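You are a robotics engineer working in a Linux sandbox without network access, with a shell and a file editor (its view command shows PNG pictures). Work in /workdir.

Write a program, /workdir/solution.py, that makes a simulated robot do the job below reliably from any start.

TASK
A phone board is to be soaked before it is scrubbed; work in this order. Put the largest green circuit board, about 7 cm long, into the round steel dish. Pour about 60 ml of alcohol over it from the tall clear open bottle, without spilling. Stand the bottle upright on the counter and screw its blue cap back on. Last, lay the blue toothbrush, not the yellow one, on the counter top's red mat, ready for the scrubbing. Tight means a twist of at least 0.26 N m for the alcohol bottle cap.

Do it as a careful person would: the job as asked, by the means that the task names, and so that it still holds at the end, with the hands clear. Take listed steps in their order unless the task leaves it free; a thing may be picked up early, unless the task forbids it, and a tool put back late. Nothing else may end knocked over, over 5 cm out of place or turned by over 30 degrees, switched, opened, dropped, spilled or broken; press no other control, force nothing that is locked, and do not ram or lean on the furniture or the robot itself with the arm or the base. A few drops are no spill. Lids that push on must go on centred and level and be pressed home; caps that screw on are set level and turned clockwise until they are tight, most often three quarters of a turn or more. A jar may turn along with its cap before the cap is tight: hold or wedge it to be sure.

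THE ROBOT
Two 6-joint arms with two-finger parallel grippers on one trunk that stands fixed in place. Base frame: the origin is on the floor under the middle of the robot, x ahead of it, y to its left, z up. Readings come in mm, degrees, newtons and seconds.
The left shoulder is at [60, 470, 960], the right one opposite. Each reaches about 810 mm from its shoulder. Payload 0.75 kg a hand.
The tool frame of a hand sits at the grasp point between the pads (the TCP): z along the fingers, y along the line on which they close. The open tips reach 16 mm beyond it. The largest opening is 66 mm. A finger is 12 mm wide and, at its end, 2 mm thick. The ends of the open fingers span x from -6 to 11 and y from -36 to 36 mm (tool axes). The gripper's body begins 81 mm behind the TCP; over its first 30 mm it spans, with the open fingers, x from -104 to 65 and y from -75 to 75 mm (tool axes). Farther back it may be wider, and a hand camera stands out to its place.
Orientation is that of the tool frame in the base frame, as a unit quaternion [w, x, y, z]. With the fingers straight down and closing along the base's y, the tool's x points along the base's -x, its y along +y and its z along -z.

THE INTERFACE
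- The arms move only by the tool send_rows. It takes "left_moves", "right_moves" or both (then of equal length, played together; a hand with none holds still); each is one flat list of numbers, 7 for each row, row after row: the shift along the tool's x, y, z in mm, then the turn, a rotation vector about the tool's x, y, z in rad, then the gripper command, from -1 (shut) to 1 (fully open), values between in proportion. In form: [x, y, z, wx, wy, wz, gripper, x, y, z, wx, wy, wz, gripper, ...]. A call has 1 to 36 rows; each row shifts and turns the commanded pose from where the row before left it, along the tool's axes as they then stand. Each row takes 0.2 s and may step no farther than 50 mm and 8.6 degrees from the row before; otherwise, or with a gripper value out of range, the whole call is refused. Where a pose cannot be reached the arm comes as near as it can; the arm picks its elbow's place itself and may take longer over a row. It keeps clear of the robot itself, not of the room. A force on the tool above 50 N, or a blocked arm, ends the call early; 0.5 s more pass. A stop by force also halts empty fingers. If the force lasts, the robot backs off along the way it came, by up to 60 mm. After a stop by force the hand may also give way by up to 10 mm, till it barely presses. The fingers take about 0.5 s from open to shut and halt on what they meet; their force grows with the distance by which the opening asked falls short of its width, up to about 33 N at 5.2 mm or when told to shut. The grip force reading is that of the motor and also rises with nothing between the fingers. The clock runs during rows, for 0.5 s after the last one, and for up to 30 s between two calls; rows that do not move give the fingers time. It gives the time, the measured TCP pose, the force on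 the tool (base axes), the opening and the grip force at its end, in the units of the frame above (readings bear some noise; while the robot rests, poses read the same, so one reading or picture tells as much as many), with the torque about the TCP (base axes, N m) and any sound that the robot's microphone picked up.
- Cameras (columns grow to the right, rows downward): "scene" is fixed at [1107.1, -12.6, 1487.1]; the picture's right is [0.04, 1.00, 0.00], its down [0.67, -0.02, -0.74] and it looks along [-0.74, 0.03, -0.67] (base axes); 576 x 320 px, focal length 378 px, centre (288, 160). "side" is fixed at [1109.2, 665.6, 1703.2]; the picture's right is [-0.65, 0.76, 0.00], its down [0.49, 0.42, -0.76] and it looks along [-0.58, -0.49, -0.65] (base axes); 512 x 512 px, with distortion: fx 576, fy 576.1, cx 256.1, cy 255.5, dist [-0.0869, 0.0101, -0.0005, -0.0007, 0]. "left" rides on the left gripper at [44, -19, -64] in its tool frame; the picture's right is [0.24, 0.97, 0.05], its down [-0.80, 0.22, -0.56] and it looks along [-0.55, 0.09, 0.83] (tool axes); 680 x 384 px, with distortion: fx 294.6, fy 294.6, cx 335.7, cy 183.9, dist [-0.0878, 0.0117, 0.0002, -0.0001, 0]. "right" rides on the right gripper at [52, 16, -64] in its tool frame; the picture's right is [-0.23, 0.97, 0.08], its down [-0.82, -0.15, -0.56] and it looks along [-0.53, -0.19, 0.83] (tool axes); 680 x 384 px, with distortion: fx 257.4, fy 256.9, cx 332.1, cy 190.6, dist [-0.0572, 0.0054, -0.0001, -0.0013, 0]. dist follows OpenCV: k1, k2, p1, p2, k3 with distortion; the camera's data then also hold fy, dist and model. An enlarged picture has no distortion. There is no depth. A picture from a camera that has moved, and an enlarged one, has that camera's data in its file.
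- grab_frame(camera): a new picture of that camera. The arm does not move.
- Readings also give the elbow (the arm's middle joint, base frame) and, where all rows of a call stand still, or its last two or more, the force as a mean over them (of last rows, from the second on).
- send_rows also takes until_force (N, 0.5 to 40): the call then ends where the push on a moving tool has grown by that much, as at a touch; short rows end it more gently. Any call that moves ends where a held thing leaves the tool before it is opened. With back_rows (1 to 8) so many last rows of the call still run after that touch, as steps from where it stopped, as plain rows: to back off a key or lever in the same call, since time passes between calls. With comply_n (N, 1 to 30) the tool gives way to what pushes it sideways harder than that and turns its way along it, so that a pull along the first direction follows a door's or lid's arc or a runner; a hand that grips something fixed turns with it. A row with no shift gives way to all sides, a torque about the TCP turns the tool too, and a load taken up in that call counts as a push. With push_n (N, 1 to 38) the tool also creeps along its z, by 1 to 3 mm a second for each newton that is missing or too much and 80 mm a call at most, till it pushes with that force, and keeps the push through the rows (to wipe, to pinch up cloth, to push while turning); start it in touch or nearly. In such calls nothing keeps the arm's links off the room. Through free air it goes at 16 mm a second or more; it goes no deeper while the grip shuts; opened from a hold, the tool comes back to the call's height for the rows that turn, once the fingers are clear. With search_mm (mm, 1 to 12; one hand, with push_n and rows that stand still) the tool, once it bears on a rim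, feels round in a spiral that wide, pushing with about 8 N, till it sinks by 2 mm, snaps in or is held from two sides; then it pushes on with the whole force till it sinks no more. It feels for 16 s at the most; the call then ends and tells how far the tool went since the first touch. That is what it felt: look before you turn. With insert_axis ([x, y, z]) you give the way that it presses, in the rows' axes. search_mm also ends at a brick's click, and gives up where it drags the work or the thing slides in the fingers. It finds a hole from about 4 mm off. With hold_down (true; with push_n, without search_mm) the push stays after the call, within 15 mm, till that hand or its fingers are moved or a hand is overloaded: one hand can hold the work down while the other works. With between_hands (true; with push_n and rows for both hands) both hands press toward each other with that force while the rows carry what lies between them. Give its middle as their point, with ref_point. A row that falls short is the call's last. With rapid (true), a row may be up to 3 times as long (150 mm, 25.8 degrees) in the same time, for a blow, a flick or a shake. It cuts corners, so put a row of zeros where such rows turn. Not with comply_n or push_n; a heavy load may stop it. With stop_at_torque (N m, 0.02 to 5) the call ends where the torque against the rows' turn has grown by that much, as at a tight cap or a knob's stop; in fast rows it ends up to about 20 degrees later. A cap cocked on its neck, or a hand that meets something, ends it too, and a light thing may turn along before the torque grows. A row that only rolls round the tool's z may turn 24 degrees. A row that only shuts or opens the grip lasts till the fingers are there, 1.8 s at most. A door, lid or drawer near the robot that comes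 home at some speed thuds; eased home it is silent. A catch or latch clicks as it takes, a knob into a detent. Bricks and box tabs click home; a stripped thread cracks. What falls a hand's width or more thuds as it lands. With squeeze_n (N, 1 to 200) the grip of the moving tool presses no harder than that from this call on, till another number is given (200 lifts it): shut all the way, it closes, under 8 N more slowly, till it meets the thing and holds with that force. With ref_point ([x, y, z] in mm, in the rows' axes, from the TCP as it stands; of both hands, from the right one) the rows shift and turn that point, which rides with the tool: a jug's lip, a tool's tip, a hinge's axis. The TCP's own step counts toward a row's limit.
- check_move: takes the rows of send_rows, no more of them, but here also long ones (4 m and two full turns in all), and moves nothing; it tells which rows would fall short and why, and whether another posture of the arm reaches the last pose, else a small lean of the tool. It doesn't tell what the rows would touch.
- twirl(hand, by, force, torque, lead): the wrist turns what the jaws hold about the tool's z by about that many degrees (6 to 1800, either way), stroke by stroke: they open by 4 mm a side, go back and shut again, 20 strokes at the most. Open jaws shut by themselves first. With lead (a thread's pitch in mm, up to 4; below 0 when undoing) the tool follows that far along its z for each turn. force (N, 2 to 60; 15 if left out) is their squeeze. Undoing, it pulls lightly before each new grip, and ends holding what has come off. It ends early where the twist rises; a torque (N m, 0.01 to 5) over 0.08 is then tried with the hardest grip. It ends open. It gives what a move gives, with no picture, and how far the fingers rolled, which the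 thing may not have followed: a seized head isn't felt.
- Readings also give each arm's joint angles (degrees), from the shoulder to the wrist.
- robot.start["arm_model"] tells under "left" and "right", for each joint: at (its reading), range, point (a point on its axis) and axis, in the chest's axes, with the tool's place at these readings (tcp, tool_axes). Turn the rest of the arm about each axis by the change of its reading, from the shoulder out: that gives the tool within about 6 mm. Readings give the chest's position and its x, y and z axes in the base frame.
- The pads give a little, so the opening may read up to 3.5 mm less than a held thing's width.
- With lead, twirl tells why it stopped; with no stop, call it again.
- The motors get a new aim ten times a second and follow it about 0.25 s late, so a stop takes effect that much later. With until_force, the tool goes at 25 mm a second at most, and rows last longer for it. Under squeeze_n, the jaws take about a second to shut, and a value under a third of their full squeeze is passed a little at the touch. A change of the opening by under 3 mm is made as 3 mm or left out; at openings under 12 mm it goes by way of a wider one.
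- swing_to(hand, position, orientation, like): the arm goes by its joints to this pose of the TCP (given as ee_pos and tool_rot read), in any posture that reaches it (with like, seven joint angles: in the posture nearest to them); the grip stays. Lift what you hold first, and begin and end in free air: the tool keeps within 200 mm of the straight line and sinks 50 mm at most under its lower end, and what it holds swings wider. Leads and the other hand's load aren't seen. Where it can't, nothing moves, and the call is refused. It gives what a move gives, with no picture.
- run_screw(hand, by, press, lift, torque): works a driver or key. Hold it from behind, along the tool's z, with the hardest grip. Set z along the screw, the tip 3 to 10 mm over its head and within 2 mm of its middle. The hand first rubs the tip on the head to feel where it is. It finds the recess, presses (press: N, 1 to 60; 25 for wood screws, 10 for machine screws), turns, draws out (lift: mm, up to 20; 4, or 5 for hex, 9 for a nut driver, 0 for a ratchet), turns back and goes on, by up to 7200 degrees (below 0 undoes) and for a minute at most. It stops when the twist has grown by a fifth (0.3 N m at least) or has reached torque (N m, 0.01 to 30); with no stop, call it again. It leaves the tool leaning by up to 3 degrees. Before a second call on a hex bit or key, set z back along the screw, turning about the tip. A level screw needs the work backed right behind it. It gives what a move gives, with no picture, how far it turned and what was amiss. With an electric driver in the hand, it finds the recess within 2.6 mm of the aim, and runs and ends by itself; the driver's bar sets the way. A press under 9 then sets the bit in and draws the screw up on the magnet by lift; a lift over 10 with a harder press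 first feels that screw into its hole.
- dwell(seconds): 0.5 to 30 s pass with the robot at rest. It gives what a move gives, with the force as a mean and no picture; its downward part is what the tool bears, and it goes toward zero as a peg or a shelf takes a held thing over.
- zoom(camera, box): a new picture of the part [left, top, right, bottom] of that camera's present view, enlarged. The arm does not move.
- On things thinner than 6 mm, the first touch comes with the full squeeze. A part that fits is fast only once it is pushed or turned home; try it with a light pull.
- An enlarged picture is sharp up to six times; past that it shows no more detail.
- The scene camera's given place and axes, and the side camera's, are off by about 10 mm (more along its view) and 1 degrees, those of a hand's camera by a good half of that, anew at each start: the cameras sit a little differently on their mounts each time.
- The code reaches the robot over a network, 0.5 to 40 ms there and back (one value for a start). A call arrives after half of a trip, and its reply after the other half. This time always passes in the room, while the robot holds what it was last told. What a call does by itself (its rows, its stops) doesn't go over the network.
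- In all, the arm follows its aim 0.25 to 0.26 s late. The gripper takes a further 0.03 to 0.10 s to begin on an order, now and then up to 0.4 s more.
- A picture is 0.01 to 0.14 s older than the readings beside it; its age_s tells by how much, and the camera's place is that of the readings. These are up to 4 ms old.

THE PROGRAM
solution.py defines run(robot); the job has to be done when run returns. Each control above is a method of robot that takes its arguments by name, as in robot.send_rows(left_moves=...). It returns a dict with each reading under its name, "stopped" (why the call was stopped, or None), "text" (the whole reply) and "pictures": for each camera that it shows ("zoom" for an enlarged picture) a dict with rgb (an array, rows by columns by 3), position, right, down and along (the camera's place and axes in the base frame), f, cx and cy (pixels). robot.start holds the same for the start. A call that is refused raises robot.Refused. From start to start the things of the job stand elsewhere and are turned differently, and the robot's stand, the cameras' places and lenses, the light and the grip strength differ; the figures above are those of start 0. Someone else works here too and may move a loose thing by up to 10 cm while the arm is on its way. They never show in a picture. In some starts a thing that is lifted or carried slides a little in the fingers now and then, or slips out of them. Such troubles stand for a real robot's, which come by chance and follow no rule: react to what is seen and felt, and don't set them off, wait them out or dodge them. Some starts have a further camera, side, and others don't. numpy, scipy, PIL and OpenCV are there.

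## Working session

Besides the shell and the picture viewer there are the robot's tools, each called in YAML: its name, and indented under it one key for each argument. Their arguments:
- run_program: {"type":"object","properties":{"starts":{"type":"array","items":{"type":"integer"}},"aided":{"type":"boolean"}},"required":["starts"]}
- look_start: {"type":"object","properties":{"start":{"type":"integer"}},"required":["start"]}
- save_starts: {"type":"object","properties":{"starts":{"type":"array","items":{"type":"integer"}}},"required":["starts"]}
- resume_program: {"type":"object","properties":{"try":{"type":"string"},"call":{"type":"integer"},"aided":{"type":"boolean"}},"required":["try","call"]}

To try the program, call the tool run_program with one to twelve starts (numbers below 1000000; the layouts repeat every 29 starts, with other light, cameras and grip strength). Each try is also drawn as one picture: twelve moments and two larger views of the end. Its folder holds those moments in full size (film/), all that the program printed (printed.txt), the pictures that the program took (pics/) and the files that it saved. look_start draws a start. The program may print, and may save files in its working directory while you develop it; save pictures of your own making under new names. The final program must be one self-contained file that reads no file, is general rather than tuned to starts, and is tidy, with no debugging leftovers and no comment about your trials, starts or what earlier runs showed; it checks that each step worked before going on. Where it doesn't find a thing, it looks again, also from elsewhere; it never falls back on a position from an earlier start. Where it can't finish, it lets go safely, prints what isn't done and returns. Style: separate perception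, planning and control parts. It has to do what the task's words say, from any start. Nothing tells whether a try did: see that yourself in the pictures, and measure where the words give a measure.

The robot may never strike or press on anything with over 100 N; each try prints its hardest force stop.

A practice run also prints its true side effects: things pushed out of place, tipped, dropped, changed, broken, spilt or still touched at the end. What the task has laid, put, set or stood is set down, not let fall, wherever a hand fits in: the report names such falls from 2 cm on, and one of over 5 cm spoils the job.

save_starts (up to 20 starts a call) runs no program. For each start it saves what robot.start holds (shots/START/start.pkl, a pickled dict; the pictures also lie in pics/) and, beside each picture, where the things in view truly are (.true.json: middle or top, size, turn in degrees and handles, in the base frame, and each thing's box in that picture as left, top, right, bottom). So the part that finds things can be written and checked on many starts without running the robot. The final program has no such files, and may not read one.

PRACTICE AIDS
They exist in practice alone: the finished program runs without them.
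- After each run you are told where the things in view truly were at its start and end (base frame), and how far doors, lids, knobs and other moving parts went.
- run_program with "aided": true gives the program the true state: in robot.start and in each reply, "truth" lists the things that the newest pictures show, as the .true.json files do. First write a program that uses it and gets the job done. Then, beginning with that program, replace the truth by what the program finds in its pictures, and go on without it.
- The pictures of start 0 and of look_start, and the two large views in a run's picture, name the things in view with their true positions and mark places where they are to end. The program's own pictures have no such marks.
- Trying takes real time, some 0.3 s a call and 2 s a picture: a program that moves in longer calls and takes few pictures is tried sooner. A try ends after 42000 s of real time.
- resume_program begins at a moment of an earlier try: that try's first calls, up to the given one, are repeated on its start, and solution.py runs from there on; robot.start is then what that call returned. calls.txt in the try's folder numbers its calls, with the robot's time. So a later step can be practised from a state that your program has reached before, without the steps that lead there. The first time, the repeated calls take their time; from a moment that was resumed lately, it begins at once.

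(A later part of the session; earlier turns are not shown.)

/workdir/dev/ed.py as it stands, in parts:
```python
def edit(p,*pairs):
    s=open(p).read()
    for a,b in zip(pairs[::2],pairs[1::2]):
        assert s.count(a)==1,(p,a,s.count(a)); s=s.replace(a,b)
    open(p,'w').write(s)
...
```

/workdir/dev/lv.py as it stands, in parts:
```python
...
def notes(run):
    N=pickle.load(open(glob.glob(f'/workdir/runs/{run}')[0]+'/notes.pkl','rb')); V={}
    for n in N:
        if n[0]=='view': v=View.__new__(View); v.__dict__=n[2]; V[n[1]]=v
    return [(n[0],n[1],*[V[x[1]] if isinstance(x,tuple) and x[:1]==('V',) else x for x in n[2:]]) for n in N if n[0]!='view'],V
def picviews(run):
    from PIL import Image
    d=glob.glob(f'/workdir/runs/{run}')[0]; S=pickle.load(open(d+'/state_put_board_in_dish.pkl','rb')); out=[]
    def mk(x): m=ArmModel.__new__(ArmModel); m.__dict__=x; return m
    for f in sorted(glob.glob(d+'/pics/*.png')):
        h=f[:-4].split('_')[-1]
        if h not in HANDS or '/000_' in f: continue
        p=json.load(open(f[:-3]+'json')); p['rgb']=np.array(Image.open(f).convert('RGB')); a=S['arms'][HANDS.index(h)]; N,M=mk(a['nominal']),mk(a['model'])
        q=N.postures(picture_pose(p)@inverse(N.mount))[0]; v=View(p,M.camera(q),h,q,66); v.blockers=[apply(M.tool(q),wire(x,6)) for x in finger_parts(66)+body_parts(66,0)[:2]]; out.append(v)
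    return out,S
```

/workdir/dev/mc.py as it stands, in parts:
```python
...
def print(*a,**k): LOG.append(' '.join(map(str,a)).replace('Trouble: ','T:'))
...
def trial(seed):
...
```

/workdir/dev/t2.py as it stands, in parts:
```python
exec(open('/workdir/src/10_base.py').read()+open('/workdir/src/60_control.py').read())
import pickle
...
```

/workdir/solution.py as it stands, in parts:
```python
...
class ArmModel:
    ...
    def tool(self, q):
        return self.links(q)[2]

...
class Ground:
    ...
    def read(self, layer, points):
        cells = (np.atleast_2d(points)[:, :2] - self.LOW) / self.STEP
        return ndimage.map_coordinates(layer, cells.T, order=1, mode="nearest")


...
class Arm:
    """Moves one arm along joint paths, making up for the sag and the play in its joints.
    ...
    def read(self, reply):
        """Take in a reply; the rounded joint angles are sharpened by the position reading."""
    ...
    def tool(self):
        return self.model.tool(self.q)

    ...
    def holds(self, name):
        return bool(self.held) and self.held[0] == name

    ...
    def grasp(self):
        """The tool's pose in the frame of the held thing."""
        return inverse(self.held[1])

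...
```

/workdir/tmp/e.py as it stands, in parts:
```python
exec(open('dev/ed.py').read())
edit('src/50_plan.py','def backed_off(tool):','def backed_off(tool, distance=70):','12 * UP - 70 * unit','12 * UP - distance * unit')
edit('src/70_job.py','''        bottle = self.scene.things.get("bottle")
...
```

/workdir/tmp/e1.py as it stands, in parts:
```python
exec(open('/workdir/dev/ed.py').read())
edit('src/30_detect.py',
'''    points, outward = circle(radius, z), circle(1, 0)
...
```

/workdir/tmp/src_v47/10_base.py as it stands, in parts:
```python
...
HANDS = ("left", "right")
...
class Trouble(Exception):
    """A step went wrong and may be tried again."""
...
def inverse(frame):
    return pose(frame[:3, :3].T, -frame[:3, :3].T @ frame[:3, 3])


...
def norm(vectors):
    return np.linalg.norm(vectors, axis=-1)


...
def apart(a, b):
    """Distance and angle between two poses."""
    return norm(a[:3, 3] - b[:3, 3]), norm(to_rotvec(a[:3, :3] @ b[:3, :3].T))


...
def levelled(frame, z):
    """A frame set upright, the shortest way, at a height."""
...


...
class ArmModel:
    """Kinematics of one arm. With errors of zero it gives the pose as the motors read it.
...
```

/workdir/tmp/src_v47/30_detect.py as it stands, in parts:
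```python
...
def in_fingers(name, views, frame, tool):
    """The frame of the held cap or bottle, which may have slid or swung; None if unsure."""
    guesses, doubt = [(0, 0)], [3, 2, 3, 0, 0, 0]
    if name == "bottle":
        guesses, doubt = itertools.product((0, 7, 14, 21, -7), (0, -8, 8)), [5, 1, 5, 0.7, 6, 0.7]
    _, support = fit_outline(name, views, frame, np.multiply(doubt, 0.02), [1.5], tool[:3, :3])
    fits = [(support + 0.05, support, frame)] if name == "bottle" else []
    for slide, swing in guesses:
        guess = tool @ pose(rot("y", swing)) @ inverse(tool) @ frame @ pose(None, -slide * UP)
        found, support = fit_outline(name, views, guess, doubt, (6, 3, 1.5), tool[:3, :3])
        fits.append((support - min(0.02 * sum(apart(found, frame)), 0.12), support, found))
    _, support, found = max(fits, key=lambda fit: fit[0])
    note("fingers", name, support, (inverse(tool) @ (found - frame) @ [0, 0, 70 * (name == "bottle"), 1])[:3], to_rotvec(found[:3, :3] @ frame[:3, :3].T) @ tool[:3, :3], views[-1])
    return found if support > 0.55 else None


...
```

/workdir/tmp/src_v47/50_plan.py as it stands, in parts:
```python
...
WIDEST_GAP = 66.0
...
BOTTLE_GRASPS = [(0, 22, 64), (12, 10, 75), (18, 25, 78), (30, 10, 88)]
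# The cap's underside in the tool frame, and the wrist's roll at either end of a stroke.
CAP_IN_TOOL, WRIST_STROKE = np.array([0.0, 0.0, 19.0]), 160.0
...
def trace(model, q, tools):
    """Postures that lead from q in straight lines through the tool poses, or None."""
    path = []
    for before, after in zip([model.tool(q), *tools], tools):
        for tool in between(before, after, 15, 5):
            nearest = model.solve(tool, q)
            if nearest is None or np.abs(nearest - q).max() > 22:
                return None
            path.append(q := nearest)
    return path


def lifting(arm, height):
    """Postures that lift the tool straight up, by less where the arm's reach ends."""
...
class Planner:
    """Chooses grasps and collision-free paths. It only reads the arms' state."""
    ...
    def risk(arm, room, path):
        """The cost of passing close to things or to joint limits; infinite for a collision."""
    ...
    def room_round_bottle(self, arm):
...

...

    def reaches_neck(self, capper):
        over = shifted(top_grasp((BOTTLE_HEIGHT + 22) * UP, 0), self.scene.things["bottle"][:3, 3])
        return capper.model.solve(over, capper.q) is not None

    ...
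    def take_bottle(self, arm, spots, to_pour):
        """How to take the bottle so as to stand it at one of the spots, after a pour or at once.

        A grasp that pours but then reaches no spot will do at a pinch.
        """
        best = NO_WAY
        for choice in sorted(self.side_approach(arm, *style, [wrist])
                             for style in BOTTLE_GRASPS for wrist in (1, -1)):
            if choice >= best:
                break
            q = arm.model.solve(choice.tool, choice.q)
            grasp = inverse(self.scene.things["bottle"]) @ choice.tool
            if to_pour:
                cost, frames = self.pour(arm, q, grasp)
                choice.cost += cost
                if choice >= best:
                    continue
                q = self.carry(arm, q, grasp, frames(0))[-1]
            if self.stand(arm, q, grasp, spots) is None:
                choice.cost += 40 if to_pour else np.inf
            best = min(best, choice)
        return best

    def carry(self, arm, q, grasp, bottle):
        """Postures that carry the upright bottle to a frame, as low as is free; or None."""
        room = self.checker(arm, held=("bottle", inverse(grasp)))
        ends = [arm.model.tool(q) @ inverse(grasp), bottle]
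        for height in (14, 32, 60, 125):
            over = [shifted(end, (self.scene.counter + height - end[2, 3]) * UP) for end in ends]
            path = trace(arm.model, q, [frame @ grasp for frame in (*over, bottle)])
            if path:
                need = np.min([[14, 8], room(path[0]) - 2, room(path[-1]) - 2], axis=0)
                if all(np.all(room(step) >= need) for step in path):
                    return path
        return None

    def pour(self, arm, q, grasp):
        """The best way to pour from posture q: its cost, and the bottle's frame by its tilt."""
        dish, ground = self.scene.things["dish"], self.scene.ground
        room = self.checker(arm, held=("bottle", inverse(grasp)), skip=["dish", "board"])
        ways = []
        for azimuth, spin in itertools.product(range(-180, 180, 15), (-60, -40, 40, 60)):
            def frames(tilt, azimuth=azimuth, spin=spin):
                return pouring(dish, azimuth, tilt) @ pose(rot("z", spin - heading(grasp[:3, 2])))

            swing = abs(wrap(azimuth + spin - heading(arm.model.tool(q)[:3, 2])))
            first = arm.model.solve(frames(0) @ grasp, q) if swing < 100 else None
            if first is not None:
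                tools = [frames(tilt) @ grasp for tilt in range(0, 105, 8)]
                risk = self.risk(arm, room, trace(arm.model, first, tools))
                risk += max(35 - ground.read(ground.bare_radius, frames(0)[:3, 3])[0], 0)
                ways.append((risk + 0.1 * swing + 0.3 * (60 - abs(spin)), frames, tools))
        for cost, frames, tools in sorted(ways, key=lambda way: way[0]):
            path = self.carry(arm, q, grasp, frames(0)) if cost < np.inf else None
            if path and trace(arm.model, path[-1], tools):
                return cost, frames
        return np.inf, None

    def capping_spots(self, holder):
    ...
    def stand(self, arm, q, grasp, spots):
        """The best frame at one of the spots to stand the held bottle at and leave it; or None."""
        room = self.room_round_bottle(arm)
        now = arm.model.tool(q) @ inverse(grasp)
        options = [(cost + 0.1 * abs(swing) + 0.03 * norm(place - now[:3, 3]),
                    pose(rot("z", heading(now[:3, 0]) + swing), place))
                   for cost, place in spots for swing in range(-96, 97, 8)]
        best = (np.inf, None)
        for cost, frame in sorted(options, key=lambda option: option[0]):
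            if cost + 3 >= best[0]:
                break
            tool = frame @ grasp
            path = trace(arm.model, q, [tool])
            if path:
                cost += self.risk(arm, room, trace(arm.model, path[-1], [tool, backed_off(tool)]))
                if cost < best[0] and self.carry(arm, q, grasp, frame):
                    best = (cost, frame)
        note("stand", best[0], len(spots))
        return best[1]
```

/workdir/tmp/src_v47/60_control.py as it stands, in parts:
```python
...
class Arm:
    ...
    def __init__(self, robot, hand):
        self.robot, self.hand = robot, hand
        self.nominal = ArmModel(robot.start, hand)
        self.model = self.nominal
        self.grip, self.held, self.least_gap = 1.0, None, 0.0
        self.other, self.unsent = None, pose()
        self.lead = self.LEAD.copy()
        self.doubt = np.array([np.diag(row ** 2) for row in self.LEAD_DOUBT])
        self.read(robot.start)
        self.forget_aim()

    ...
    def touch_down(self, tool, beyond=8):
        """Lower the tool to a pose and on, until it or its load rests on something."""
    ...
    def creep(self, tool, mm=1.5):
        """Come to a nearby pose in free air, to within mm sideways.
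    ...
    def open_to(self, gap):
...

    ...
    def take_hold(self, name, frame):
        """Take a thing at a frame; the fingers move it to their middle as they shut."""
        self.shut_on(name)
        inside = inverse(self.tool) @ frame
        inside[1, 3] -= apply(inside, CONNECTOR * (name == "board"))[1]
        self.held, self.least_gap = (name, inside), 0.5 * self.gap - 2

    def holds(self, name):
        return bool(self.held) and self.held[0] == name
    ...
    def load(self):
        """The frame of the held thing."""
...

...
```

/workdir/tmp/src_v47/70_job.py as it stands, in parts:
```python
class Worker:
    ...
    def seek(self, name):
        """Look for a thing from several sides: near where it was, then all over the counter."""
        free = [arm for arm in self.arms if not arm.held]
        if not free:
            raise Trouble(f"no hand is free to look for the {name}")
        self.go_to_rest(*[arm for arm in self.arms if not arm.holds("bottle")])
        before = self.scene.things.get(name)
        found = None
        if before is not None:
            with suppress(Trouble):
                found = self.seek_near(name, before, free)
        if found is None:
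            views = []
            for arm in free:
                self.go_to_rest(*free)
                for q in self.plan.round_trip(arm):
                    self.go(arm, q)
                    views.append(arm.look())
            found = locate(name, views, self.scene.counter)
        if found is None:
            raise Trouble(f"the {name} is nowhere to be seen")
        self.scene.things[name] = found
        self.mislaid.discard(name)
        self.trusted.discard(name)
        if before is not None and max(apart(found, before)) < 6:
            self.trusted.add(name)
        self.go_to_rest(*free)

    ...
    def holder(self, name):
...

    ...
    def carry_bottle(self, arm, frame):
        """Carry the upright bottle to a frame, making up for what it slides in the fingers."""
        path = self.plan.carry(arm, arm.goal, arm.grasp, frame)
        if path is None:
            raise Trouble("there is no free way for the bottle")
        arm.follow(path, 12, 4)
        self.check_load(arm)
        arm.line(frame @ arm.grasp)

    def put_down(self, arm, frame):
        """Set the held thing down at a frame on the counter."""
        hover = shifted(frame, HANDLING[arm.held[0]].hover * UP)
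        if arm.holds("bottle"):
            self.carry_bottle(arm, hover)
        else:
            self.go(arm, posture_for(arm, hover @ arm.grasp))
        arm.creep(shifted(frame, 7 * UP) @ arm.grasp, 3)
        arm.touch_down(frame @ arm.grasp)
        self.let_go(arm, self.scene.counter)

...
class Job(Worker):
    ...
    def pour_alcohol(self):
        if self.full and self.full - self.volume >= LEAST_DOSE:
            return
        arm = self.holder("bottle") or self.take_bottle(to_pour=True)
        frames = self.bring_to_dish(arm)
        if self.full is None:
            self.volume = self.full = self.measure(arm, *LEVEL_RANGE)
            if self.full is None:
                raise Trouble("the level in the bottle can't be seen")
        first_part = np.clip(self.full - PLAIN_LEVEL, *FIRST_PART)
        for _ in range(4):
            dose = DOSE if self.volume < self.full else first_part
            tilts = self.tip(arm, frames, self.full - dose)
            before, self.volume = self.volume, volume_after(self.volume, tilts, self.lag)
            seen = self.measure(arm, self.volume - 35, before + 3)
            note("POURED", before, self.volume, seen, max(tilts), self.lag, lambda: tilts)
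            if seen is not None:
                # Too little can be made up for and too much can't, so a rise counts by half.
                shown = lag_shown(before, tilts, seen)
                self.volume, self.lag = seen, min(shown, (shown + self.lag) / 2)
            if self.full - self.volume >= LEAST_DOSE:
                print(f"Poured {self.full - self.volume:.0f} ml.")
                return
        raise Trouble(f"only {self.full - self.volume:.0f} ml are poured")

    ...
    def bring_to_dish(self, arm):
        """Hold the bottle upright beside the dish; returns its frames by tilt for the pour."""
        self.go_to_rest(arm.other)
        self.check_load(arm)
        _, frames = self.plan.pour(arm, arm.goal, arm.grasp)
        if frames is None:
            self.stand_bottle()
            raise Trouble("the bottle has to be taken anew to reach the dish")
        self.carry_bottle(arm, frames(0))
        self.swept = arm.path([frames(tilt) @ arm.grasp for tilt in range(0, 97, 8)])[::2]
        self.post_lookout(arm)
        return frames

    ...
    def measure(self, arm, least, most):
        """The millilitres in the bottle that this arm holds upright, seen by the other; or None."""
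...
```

View /workdir/tmp/m.png

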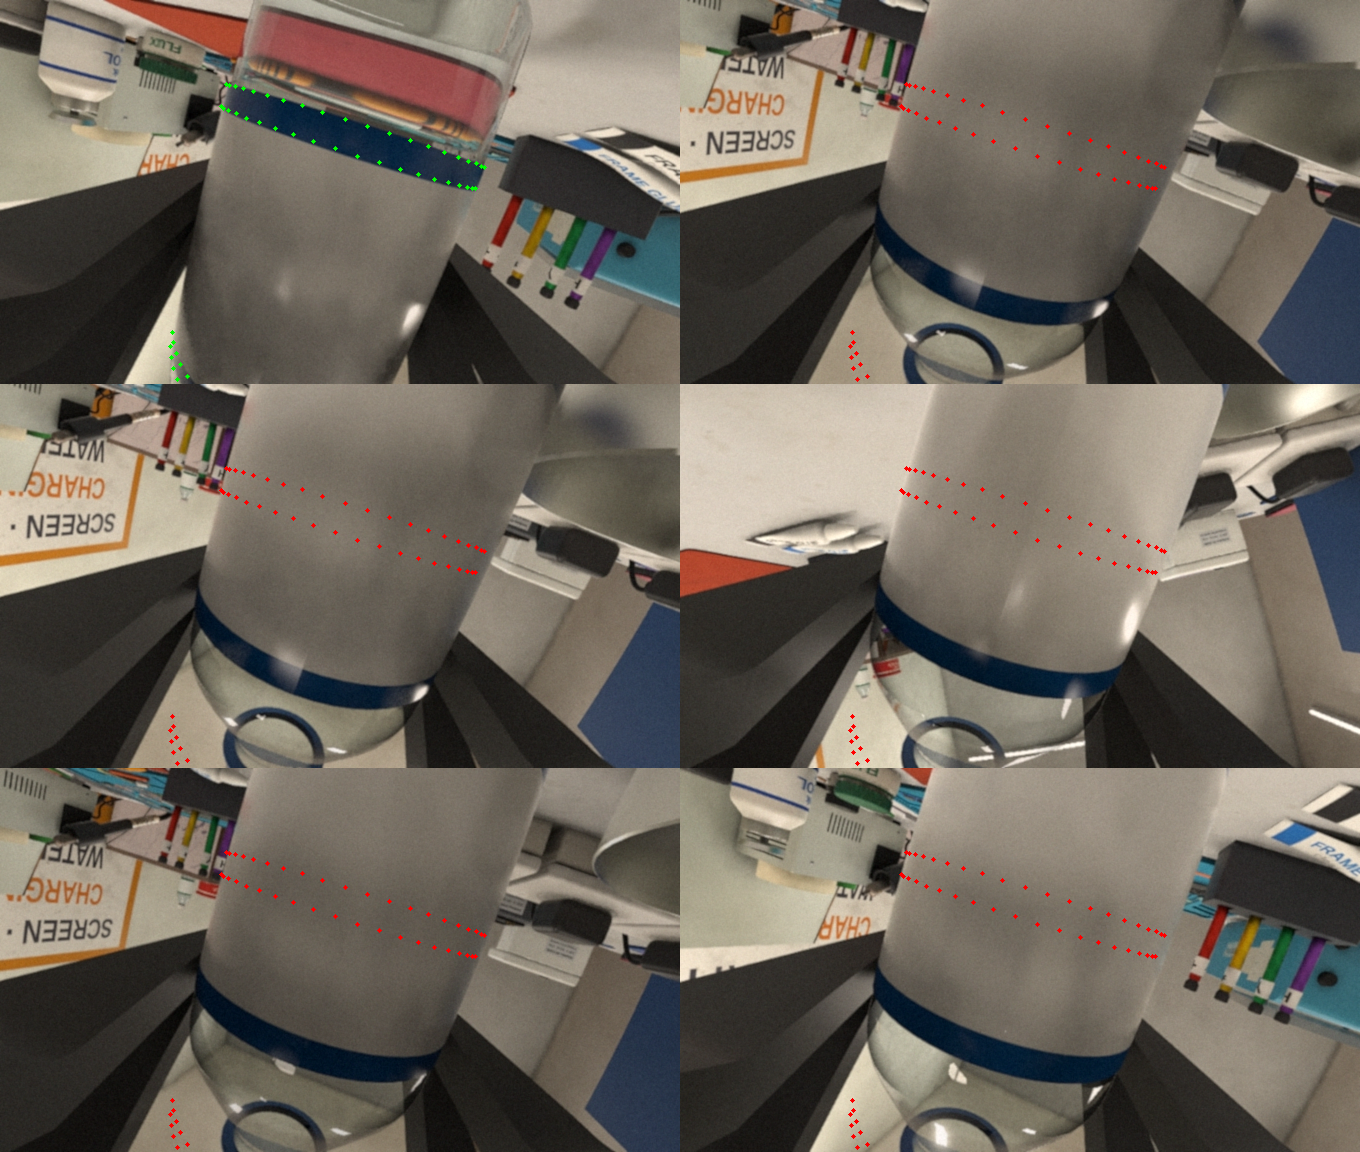

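```bash
cd /workdir && cat dev/mc.py; ls tmp/*.pkl | wc -l; python - <<'E'
import glob,re,numpy as np
S=[]
for f in sorted(glob.glob('runs/0[34]*/notes.txt')):
    for l in open(f):
        if ' fingers bottle ' in l:
            x=[float(v) for v in re.findall(r'-?\d+\.?\d*',l.split('fingers bottle')[1])]
            S.append(x[0])
            if (x[0]<=0.6 or np.linalg.norm(x[1:4])>6) and int(f[5:8])>=38: print(f[5:17],l.strip())
print(len(S),np.percentile(S,[0,1,5,25,50]))
E
```

```text
# Monte Carlo of the job's planning with ideal perception and control
exec(open('/workdir/dev/lv.py').read())
exec(compile(open('/workdir/src/70_job.py').read(),'70_job','exec'))
import time,traceback,builtins
class Fake:
    class Refused(Exception): pass
    def __init__(s,st): s.start=st
    def dwell(s,**k): return None
_read=Arm.read
Arm.read=lambda s,r: _read(s,r) if r else None
def send(s,aims,**o):
    s.q=s.goal.copy(); s.aim=np.array(aims[-1])
    if s.grip>-1: s.gap=(s.grip+1)*33
Arm.send=send
_play=Arm.play
def play(s,goals):
    room=J.plan.checker(s,skip=list(NAMES))
    who=s.hand+':'+'>'.join([f.name for f in traceback.extract_stack() if f.filename=='70_job'][-3:])
    for q in goals[::2]:
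        k,c=room(q); W['known']=min(W['known'],(k,who)); W['clutter']=min(W['clutter'],(c,who))
    W['rows']+=len(goals)
    _play(s,goals)
Arm.play=play
def swing(s,q): s.q=s.goal=s.aim=np.array(q); s.aim_known=True
Arm.swing=swing
def shut_on(s,name): s.grip=-1.; s.gap=np.mean(HANDLING[name].good_gaps)
Arm.shut_on=shut_on
def touch(s,tool,beyond=8): s.line(shifted(tool,-4*UP)); s.line(tool); return 0
Arm.touch_down=touch
def creep(s,tool,mm=1):
    if np.any(np.greater(apart(s.tool, tool), (90, 25))): raise Trouble('far')
    s.line(tool)
Arm.creep=creep
def screw(s,t): s.q=s.goal=s.q+[0,0,0,0,0,285]; s.aim=s.q.copy(); return True
Arm.screw_home=screw
def look(s,at_load=False):
    v=View(s.robot.start['pictures'][s.hand],s.model.camera(s.q),s.hand,s.q,s.gap)
    v.blockers=s.blockers(s.q,s.gap)[:4]+s.other.blockers(s.other.q,s.other.gap)+([apply(s.load,SKINS[s.held[0]])] if s.held else [])
    return v
Arm.look=look
Arm.zoom=lambda s,p: look(s)
def seen(v,P):
    px=v.project(P).round().astype(int); ok=(px>=0).all(1)&(px<v.size).all(1); return (~v.hidden[px[ok,1],px[ok,0]]).sum()
def confirm(name,views,frame):
    if name in MOVE: return None
    v=views[-1]; n=seen(v,apply(frame,outline(name,apply(inverse(frame),v.eye))[1][:,0]))
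    if n<20: LOG.append(f'[{name} {n} pts]')
    return frame
def locate(name,*a): return MOVE.pop(name) if name in MOVE else J.scene.things[name]
in_fingers=lambda n,v,f,t:f
def volume_seen(v,b):
    e=v.eye-apply(b,70*UP); W['look']=(int(norm(e)),int(np.degrees(np.arcsin(unit(e)[2])))); return J.volume or FULL
centre_on_neck=lambda v,b:b
cap_rise=lambda v,c:0
board_in_dish=cap_on_neck=lambda *a:True
mat_share=lambda *a:1
def print(*a,**k): LOG.append(' '.join(map(str,a)).replace('Trouble: ','T:'))
def gapto(name,F,th):
    return min(norm(apply(F,[x,0,0])[:2]-apply(G,[y,0,0])[:2])-r-s for n,G in th.items() if n!=name for x,r,_ in HULLS[name] for y,s,_ in HULLS[n])
def displaced(rng,name,th,G,lo,hi,yaw):
    for _ in range(200):
        a=rng.uniform(0,7); F=pose(rot('z',rng.uniform(-yaw,yaw))@th[name][:3,:3],th[name][:3,3]+rng.uniform(lo,hi)*np.array([np.cos(a),np.sin(a),0]))
        if gapto(name,F,th)>20 and all(G.read(G.bare_radius,apply(F,[x,0,0]))[0]>r+5 for x,r,_ in HULLS[name]): return F
    return th[name]
def note(tag,*a):
    if tag=='step': STEP[0]=a[0]
    if tag=='TROUBLE' and VERB: builtins.print(traceback.format_exc()[-900:])
    if tag=='stand': W['stands']+=1
def trial(seed):
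    global J,MOVE,LOG,W,FULL,STEP
    r=seed%29; rng=np.random.default_rng(seed); LOG=[]; STEP=['']; W=dict(known=(99,''),clutter=(99,''),rows=0,look=0,stands=0); FULL=rng.uniform(120,175)
    st=pickle.load(open(f'shots/{r}/start.pkl','rb')); z,th,g=pickle.load(open(f'tmp/syn{r}.pkl','rb')); G=Ground.__new__(Ground); G.__dict__=g
    names=['board','dish','bottle','cap','brush']
    if seed>=1000:
        for n in names: th[n]=displaced(rng,n,th,G,0,40,180)
    n=names[rng.integers(5)]; MOVE={n:displaced(rng,n,th,G,40,100,20)} if seed>=29 else {}
    what=f'{n} {th[n][:2,3].round()}->{MOVE[n][:2,3].round()}' if MOVE else ''
    def survey(s):
        global J; J=s
        for a in s.arms: a.swing(rest_posture(a))
        s.scene=Scene(z,G,th); s.plan=Planner(s.scene)
    Job.survey=survey; t=time.time()
    try: run(Fake(st))
    except Exception: LOG.append(traceback.format_exc()[-500:])
    L=[l for l in dict.fromkeys(LOG) if not l.startswith(('Poured','Done')) and "isn't where" not in l]
    odd=[f'{k} {W[k][0]:.0f} {W[k][1]}' for k,m in (('known',2),('clutter',-12)) if W[k][0]<m]+[W['look']]*(W['look'] and W['look'][0]>300)
    if not(L or [o for o in odd if isinstance(o,str)]): builtins.print(seed,end=' ',flush=True); return
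    builtins.print('\n',seed,'OK' if 'Done.' in LOG else 'FAIL',what,f"{time.time()-t:.0f}s",W['rows'],*odd,*[l[:300 if 'File' in l else 60] for l in L],flush=True)
VERB=False
if __name__=='__main__':
    VERB='-v' in sys.argv
    for s in sys.argv[1:]:
        if s!='-v': trial(int(s))
46
038_start136 107 219.3 fingers bottle 0.76 [ 4.3  1.1 -5.2] [-0.  -2.7  0. ] V107
039_start140 91 187.9 fingers bottle 0.67 [ 7.4  0.5 -2.6] [ 0.1 -0.5 -0.3] V91
039_start144 92 191.2 fingers bottle 0.91 [11.7 -0.5  6.6] [ 0.2 -2.7 -1.1] V92
040_start202 104 213.8 fingers bottle 0.88 [ 6.6 -0.3  0.5] [-0.   2.8  0.1] V104
040_start204 101 219.6 fingers bottle 0.88 [19.8 -0.9  3.7] [ 0.2 -8.4 -0.6] V101
040_start204 107 230.7 fingers bottle 0.91 [ 8.5  2.2 -2.5] [ 0.1 -1.  -0.2] V107
040_start204 116 245.2 fingers bottle 1.00 [ 3.5  5.2 -0.7] [ 0.2  0.4 -0.6] V116
040_start205 98 192.9 fingers bottle 0.52 [0. 0. 0.] [0. 0. 0.] V98
040_start205 106 214.5 fingers bottle 0.88 [-0.9 -0.1  7.4] [-0.  -1.3  0. ] V106
040_start205 111 219.6 fingers bottle 0.40 [0. 0. 0.] [0. 0. 0.] V111
040_start206 107 221.3 fingers bottle 0.33 [0. 0. 0.] [0. 0. 0.] V107
040_start206 118 245.2 fingers bottle 0.32 [0. 0. 0.] [0. 0. 0.] V118
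040_start206 131 280.8 fingers bottle 0.92 [ 6.2 -0.2  2.1] [ 0.2  1.2 -1.1] V131
040_start208 96 190.6 fingers bottle 0.49 [0. 0. 0.] [0. 0. 0.] V96
040_start208 108 215.3 fingers bottle 0.48 [0. 0. 0.] [0. 0. 0.] V108
040_start209 98 195.7 fingers bottle 0.52 [0. 0. 0.] [0. 0. 0.] V98
040_start209 105 216.3 fingers bottle 0.82 [ 0.3 -0.2  6.3] [-0.1 -3.7  0.2] V105
040_start209 110 221.4 fingers bottle 0.51 [0. 0. 0.] [0. 0. 0.] V110
041_start206 108 219.9 fingers bottle 0.33 [0. 0. 0.] [0. 0. 0.] V108
041_start206 120 245.1 fingers bottle 0.38 [ 2.4 -0.   0.5] [ 0.   3.1 -0. ] V120
041_start210 126 241.7 fingers bottle 0.58 [0. 0. 0.] [0. 0. 0.] V126
041_start210 137 265.6 fingers bottle 0.55 [0. 0. 0.] [0. 0. 0.] V137
041_start211 146 272.5 fingers bottle 0.32 [0. 0. 0.] [0. 0. 0.] V146
041_start211 158 297.6 fingers bottle 0.33 [0. 0. 0.] [0. 0. 0.] V158
041_start213 96 193.6 fingers bottle 0.48 [0. 0. 0.] [0. 0. 0.] V96
041_start213 108 218.6 fingers bottle 0.49 [0. 0. 0.] [0. 0. 0.] V108
041_start214 96 191.8 fingers bottle 0.45 [0. 0. 0.] [0. 0. 0.] V96
041_start214 107 215.6 fingers bottle 0.40 [0. 0. 0.] [0. 0. 0.] V107
041_start215 101 201.5 fingers bottle 0.50 [0. 0. 0.] [0. 0. 0.] V101
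041_start215 113 226.7 fingers bottle 0.50 [0. 0. 0.] [0. 0. 0.] V113
041_start216 125 247.4 fingers bottle 0.44 [0. 0. 0.] [0. 0. 0.] V125
041_start216 137 271.9 fingers bottle 0.35 [0. 0. 0.] [0. 0. 0.] V137
041_start217 108 222.1 fingers bottle 0.58 [0. 0. 0.] [0. 0. 0.] V108
041_start217 119 245.3 fingers bottle 0.60 [0. 0. 0.] [0. 0. 0.] V119
041_start218 96 190.8 fingers bottle 0.46 [0. 0. 0.] [0. 0. 0.] V96
041_start218 107 214.1 fingers bottle 0.48 [0. 0. 0.] [0. 0. 0.] V107
043_start221 98 185.8 fingers bottle 0.59 [0. 0. 0.] [0. 0. 0.] V98
043_start221 100 189.9 fingers bottle 0.55 [0. 0. 0.] [0. 0. 0.] V100
043_start221 108 208.7 fingers bottle 0.51 [0. 0. 0.] [0. 0. 0.] V108
043_start221 109 208.7 fingers bottle 0.57 [0. 0. 0.] [0. 0. 0.] V109
043_start221 111 213.1 fingers bottle 0.59 [0. 0. 0.] [0. 0. 0.] V111
043_start225 96 180.8 fingers bottle 0.42 [0. 0. 0.] [0. 0. 0.] V96
043_start225 109 206.5 fingers bottle 0.45 [0. 0. 0.] [0. 0. 0.] V109
043_start226 96 179.6 fingers bottle 0.38 [0. 0. 0.] [0. 0. 0.] V96
043_start226 107 203.1 fingers bottle 0.35 [0. 0. 0.] [0. 0. 0.] V107
043_start228 97 182.8 fingers bottle 0.46 [0. 0. 0.] [0. 0. 0.] V97
043_start228 108 206.3 fingers bottle 0.46 [0. 0. 0.] [0. 0. 0.] V108
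045_start302 95 189.8 fingers bottle 0.55 [0. 0. 0.] [0. 0. 0.] V95
045_start302 96 189.8 fingers bottle 0.38 [0. 0. 0.] [0. 0. 0.] V96
045_start302 107 214.8 fingers bottle 0.59 [ 0.8 -0.  -0.9] [ 0.1 -1.6 -1.3] V107
045_start302 108 214.8 fingers bottle 0.36 [0. 0. 0.] [0. 0. 0.] V108
045_start302 119 241.6 fingers bottle 0.55 [0. 0. 0.] [0. 0. 0.] V119
045_start302 121 251.6 fingers bottle 0.57 [0. 0. 0.] [0. 0. 0.] V121
046_start302 94 187.3 fingers bottle 0.55 [0. 0. 0.] [0. 0. 0.] V94
046_start302 95 187.3 fingers bottle 0.38 [0. 0. 0.] [0. 0. 0.] V95
046_start302 105 210.7 fingers bottle 0.58 [0. 0. 0.] [0. 0. 0.] V105
046_start302 106 210.7 fingers bottle 0.37 [0. 0. 0.] [0. 0. 0.] V106
046_start302 116 236.1 fingers bottle 0.54 [0. 0. 0.] [0. 0. 0.] V116
046_start322 120 234.2 fingers bottle 0.56 [0. 0. 0.] [0. 0. 0.] V120
046_start329 96 188.7 fingers bottle 0.46 [0. 0. 0.] [0. 0. 0.] V96
046_start329 108 213.4 fingers bottle 0.48 [0. 0. 0.] [0. 0. 0.] V108
046_start331 96 190.1 fingers bottle 0.52 [0. 0. 0.] [0. 0. 0.] V96
046_start331 107 212.9 fingers bottle 0.52 [0. 0. 0.] [0. 0. 0.] V107
046_start334 99 186.6 fingers bottle 0.49 [0. 0. 0.] [0. 0. 0.] V99
046_start334 110 209.5 fingers bottle 0.47 [0. 0. 0.] [0. 0. 0.] V110
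046_start360 100 197.5 fingers bottle 0.56 [0. 0. 0.] [0. 0. 0.] V100
046_start360 112 221.9 fingers bottle 0.55 [0. 0. 0.] [0. 0. 0.] V112
987 [0.32 0.38 0.57 0.8  0.86]
```

```bash
cd /workdir && cmp solution.py tmp/final_v3.py && diff -r src tmp/src_v47 && export OMP_NUM_THREADS=1 && cat > tmp/h2.py <<'E'
import sys
A=sys.argv[1:]; sys.argv=sys.argv[:1]
exec(open('/workdir/dev/mc.py').read())
_follow=Arm.follow
def follow(s,path,*a,**k):
    if s.holds('bottle') and a[:2]==(12,4):
        h=max((s.model.tool(q)@s.held[1])[2,3] for q in path)-J.scene.counter
        H.append(f'{s.hand[0]}{h:.0f}/{s.grasp[2,3]:.0f}')
    return _follow(s,path,*a,**k)
Arm.follow=follow
for a in A:
    H=[]; t=time.time(); trial(int(a)); builtins.print(*H,f'{time.time()-t:.0f}s',flush=True)
E
(timeout 550 python tmp/h2.py $(seq 0 14) > tmp/h2a.txt 2>&1 & timeout 550 python tmp/h2.py $(seq 15 28) > tmp/h2b.txt 2>&1; wait); cat tmp/h2a.txt tmp/h2b.txt
```

```text
0 r14/63 r14/63 9s
1 r14/63 r14/63 10s
2 r14/63 r60/63 8s

 3 OK  28s 712 clutter -19 left:grip_bottle>come_to>go
r14/63 r14/63 28s
4 r14/63 r14/63 7s
5 r60/63 r60/63 12s
6 r14/63 r14/63 23s
7 l60/63 l60/63 8s
8 l60/63 l60/63 24s
9 r60/63 r60/63 10s
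10 r14/63 r14/63 22s
11 r14/63 r14/63 20s
12 r14/63 r14/63 19s
13 r14/63 r32/63 21s
14 l60/63 l60/63 12s
15 r32/63 r60/63 l32/63 26s
16 l60/63 l60/63 9s
17 r60/76 r60/76 8s
18 r14/63 r14/63 15s
19 r60/63 r14/63 6s
20 l60/63 l60/63 15s
21 r14/74 r14/74 7s
22 r14/63 r14/63 8s
23 r14/63 r14/63 11s
24 l60/63 l60/63 8s
25 r14/63 r14/63 6s
26 r14/63 r14/63 21s
27 r14/63 r14/63 17s
28 r14/63 r14/63 26s
```

```bash
cd /workdir && cat dev/ed.py && export OMP_NUM_THREADS=1 && python - <<'E'
def sub(f,a,b):
    s=open(f).read(); assert s.count(a)==1,(f,a,s.count(a)); open(f,'w').write(s.replace(a,b))
P='src/50_plan.py'; Jb='src/70_job.py'
sub(P,'''# The cap's underside in the tool frame''','''# How high the open bottle is carried, as (cost, height): it is safest just over the counter,
# and over the dish with room to slide in the fingers.
CARRY_HEIGHTS = [(0, 14), (5, 32), (30, 84), (40, 60), (50, 125)]
# The cap's underside in the tool frame''')
sub(P,'''        """Postures that carry the upright bottle to a frame, as low as is free; or None."""''','''        """The cost and the postures of the safest free way for the upright bottle to a frame."""''')
sub(P,'for height in (14, 32, 60, 125):','for cost, height in CARRY_HEIGHTS:')
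sub(P,'''                    return path
        return None

    def pour''','''                    return cost, path
        return np.inf, None

    def pour''')
sub(P,'''        for cost, frames, tools in sorted(ways, key=lambda way: way[0]):
            path = self.carry(arm, q, grasp, frames(0)) if cost < np.inf else None
            if path and trace(arm.model, path[-1], tools):
                return cost, frames
        return np.inf, None
''','''        best = (np.inf, None)
        for cost, frames, tools in sorted(ways, key=lambda way: way[0]):
            if cost >= best[0]:
                break
            extra, path = self.carry(arm, q, grasp, frames(0))
            note("way", arm.hand, cost, extra, frames.__defaults__)
            if cost + extra < best[0] and trace(arm.model, path[-1], tools):
                best = (cost + extra, frames)
        return best
''')
sub(P,'q = self.carry(arm, q, grasp, frames(0))[-1]','q = self.carry(arm, q, grasp, frames(0))[1][-1]')
sub(P,'''                if cost < best[0] and self.carry(arm, q, grasp, frame):
                    best = (cost, frame)
''','''                cost += self.carry(arm, q, grasp, frame)[0] if cost < best[0] else 0
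                if cost < best[0]:
                    best = (cost, frame)
''')
sub(Jb,'path = self.plan.carry(arm, arm.goal, arm.grasp, frame)','_, path = self.plan.carry(arm, arm.goal, arm.grasp, frame)')
s=open('tmp/h2.py').read()
s=s.replace("for a in A:","""_pour=Planner.pour
def pour(s,arm,q,g):
    WY.clear(); r=_pour(s,arm,q,g)
    if arm.held: H.append(str(WY[:1])+'->'+str((round(r[0]),r[1] and r[1].__defaults__)))
    return r
Planner.pour=pour
_n=note; WY=[]
def note(tag,*a):
    _n(tag,*a)
    if tag=='way': WY.append((round(a[1]),a[2],a[3]))
    if tag=='stand' and J.holder('bottle'): H.append(f'st{a[0]:.0f}')
for a in A:""")
open('tmp/h2.py','w').write(s)
E
(timeout 550 python tmp/h2.py 2 5 7 8 9 13 14 > tmp/h2a.txt 2>&1 & timeout 550 python tmp/h2.py 15 16 17 19 20 24 > tmp/h2b.txt 2>&1; wait); cat tmp/h2a.txt tmp/h2b.txt
```

```text
def edit(p,*pairs):
    s=open(p).read()
    for a,b in zip(pairs[::2],pairs[1::2]):
        assert s.count(a)==1,(p,a,s.count(a)); s=s.replace(a,b)
    open(p,'w').write(s)
def cut(p,a,b,new):
    s=open(p).read(); i=s.index(a); j=s.index(b,i+1) if b else len(s); open(p,'w').write(s[:i]+new+s[j:])
2 [(19, 0, (135, -40))]->(19, (135, -40)) r14/63 st25 r84/63 8s
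5 [(10, 30, (135, -40))]->(16, (120, -40)) r14/63 st8 r14/63 11s
7 [(2, 30, (0, -60))]->(4, (15, -60)) l14/63 st21 l14/63 15s
8 [(0, 30, (-75, 60))]->(5, (90, -60)) l14/63 st50 l14/63 26s
9 [(0, 30, (-75, 60))]->(3, (75, -60)) l14/63 st15 l14/63 17s
13 [(2, 0, (75, -60))]->(2, (75, -60)) r14/63 st56 r32/63 18s
14 [(1, 30, (-75, 60))]->(4, (75, -60)) l14/63 st22 l14/63 13s
15 [(11, 5, (75, -60))]->(14, (165, -60)) r14/63 st137 r14/63 st145 l84/74 31s
16 [(1, 30, (-15, -60))]->(3, (0, -60)) l14/63 st42 l14/63 11s
17 [(8, 30, (-30, 60))]->(38, (-30, 60)) r84/76 st47 r84/76 26s
19 [(6, 30, (-30, 40))]->(8, (90, -60)) r14/76 st26 r14/76 18s
20 [(1, 30, (-15, -60))]->(8, (60, -60)) l14/63 st67 l32/63 19s
24 [(3, 0, (0, -60))]->(3, (0, -60)) l14/63 st10 l14/63 8s
```

```bash
cd /workdir && export OMP_NUM_THREADS=1 && python - <<'E'
exec(open('dev/ed.py').read())
edit('src/30_detect.py',
'guesses, doubt = itertools.product((0, 7, 14, 21, -7), (0, -8, 8)), [5, 1, 5, 0.7, 6, 0.7]',
'guesses, doubt = itertools.product(range(-7, 43, 7), (0, -8, 8)), [5, 1, 5, 0.7, 6, 0.7]')
E
python tmp/h1.py | grep -v confirm
cat > tmp/h3.py <<'E'
exec(open('/workdir/dev/lv.py').read())
OUT=[]
def note(t,*a):
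    if t=='fingers': OUT.append(a)
cnt=0
for d in sys.argv[1:]:
    run=d.split('/')[-1]
    try: N,V=notes(run); S=pickle.load(open(d+'/state_put_board_in_dish.pkl','rb'))
    except Exception as e: continue
    M={}
    for h,a in zip(HANDS,S['arms']): M[h]=ArmModel.__new__(ArmModel); M[h].__dict__=a['model']
    q={}; inside=None
    for n in N:
        if n[0]=='sent': q[n[2]]=n[4]
        if n[0]=='level': h=HANDS[1-HANDS.index(n[2].hand)]; inside=inverse(M[h].tool(q[h]))@n[3]
        if n[0]=='step': inside=None
        if n[0]=='fingers' and n[2]=='bottle' and inside is not None and n[3]<0.7:
            tool=M[h].tool(q[h]); f=in_fingers('bottle',[n[-1]],tool@inside,tool); o=OUT[-1]; cnt+=1
            if norm(o[2])>5: print(run,n[1],'old',round(n[3],2),n[4],'new',round(o[1],2),o[2],o[3],f is not None,flush=True)
print(cnt)
E
(timeout 560 python tmp/h3.py runs/040* runs/043* runs/039* > tmp/h2a.txt 2>&1 & timeout 560 python tmp/h3.py runs/041* runs/045* runs/046* > tmp/h2b.txt 2>&1; wait); cat tmp/h2a.txt tmp/h2b.txt
```

```text
786.3985043977546 [490.05 -63.56 786.4 ] [453.03 149.87 786.4 ]
109_left [ 60.89  54.85  67.16 -96.12  36.24 111.62] [494.31 -63.99 848.66] base 0.1669990875101348 dip 111.97606361949528
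   fingers bottle 0.7755102040816326 [0. 0. 0.] [0. 0. 0.]
   base 0.1669990875101348 0.0
113_left [  43.17   18.95  138.8  -145.61   51.95  165.11] [440.27 237.71 881.91] base 33.271079513769564 dip 108.78800767107863
   fingers bottle 0.8285714285714286 [29.51  0.69 10.86] [-0.18  3.03  1.43]
   base 1.703933821706869 0.3691672525737706
126_left [  43.17   18.99  138.79 -145.7    51.98  165.27] [440.27 237.43 881.83] base 1.620809153292953 dip 108.76055669553948
   fingers bottle 0.8115942028985508 [0. 0. 0.] [0. 0. 0.]
   base 1.620809153292953 0.2890433457549812
152_left [ 48.79  14.16 121.93 -76.94  38.83  77.95] [435.04 228.53 888.17] base 29.924770418972344 dip 131.22718816460687
   fingers bottle 0.9032258064516129 [ 0.99 -0.29  0.57] [ 0.13 -4.31 -0.68]
   base 26.387013044397236 34.840927966642674
155_left [  43.03   13.17  138.79 -141.23   43.06  158.85] [435.31 238.8  895.04] base 14.096165301366227 dip 113.11789288181208
   fingers bottle 0.8548387096774194 [0. 0. 0.] [0. 0. 0.]
   base 14.096165301366227 0.28911793357467636
346_left [ 60.75  49.84  66.76 -86.44  35.18 101.03] [493.93 -65.82 892.53] base 11.620043363185914 dip 113.47000008177773
   fingers bottle 0.9 [ 0.79  0.26 -1.03] [-0.06 -1.67  0.13]
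   base 11.320918928682204 1.4857807876687839
040_start204 113 old 0.68 [-3.28 -4.8   0.6 ] new 0.68 [-3.28 -4.8   0.6 ] [-0.2  -0.74  0.39] True
27
046_start360 100 old 0.56 [0. 0. 0.] new 0.57 [-7.27  1.06 -3.31] [ 0.03 -0.31 -0.08] True
57
```

```bash
cd /workdir && export OMP_NUM_THREADS=1 && python - <<'E'
exec(open('dev/ed.py').read())
edit('src/60_control.py',
'self.grip, self.held, self.least_gap = 1.0, None, 0.0','self.grip, self.held, self.first_grasp, self.least_gap = 1.0, None, None, 0.0',
'''        self.held, self.least_gap = (name, inside), 0.5 * self.gap - 2
''','''        self.held, self.least_gap = (name, inside), 0.5 * self.gap - 2
        self.first_grasp = self.grasp
''')
edit('src/50_plan.py',
'''    def reaches_neck(self, capper):''','''    def can_regrip(self, arm, bottle):
        """Whether the bottle can stand at a frame while the hand goes back to its first grasp."""
        ground, path = self.scene.ground, trace(arm.model, arm.goal, [bottle @ arm.first_grasp])
        return (ground.read(ground.bare_radius, bottle[:3, 3])[0] > 32
                and self.risk(arm, self.room_round_bottle(arm), path) < np.inf)

    def reaches_neck(self, capper):''')
edit('src/70_job.py',
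'''        if found is None:
            raise Trouble(f"the {name} is nowhere to be seen")
''','''        if found is None:
            if self.holder("bottle") and "bottle" not in self.scene.things:
                # The hand with the bottle may be what hides the thing.
                self.put_down(self.holder("bottle"), self.origins["bottle"])
            raise Trouble(f"the {name} is nowhere to be seen")
''',
'''    def put_down(self, arm, frame):''','''    def mend_grip(self, arm):
        """If the upright bottle has slid far in the fingers, rest it on the counter and regrip."""
        aloft, standing = arm.load, levelled(arm.load, self.scene.counter)
        note("slide", apart(arm.grasp, arm.first_grasp), self.plan.can_regrip(arm, standing))
        if apart(arm.grasp, arm.first_grasp)[0] > 12 and self.plan.can_regrip(arm, standing):
            arm.touch_down(standing @ arm.grasp)
            standing = self.scene.things["bottle"] = levelled(arm.load, self.scene.counter)
            arm.open_to(WIDEST_GAP)
            arm.creep(standing @ arm.first_grasp, 2.5)
            arm.take_hold("bottle", standing)
            del self.scene.things["bottle"]
            self.carry_bottle(arm, aloft)

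    def put_down(self, arm, frame):''',
'''        self.carry_bottle(arm, frames(0))
''','''        self.carry_bottle(arm, frames(0))
        self.mend_grip(arm)
''',
'''            seen = self.measure(arm, self.volume - 35, before + 3)
''','''            self.mend_grip(arm)
            seen = self.measure(arm, self.volume - 35, before + 3)
''')
E
grep -n "def apart" -A5 src/10_base.py; grep -n "def levelled" -A5 src/10_base.py; cat dev/x1.py; sh dev/build.sh
```

```text
89:def apart(a, b):
90-    """Distance and angle between two poses."""
91-    return norm(a[:3, 3] - b[:3, 3]), norm(to_rotvec(a[:3, :3] @ b[:3, :3].T))
92-
93-
94-def lean_of(frame):
99:def levelled(frame, z):
100-    """A frame set upright, the shortest way, at a height."""
101-    turn = from_rotvec(lean_of(frame) * unit(np.cross(frame[:3, 2], UP)))
102-    return pose(turn @ frame[:3, :3], [*frame[:2, 3], z])
103-
104-
def _T(arm): return {o['name']:o for o in arm.reply.get('truth') or []}
def _top(tilt,t,arm):
    b=_T(arm).get('alcohol bottle')
    if b: note('true tilt',b['tilt'],b['foot_top_z'],b['centre'],apply(arm.load,74*UP))
def _poured(*a): _N.append(('tilts',0,a[-1]()))
def _rel(a,b):
    def f(*x):
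        T=_T(x[-1])
        if a in T and b in T: note('true',np.subtract(T[a]['centre'],T[b]['centre']),T[a]['tilt'],T[b]['tilt'])
    return f
_c=_rel('alcohol bottle cap','alcohol bottle')
_X.update(top=_top,POURED=_poured,hooked=_c,regrip=_c,seated=_c,turned=_c,lowered=_rel('donor board','steel wash dish'))
```

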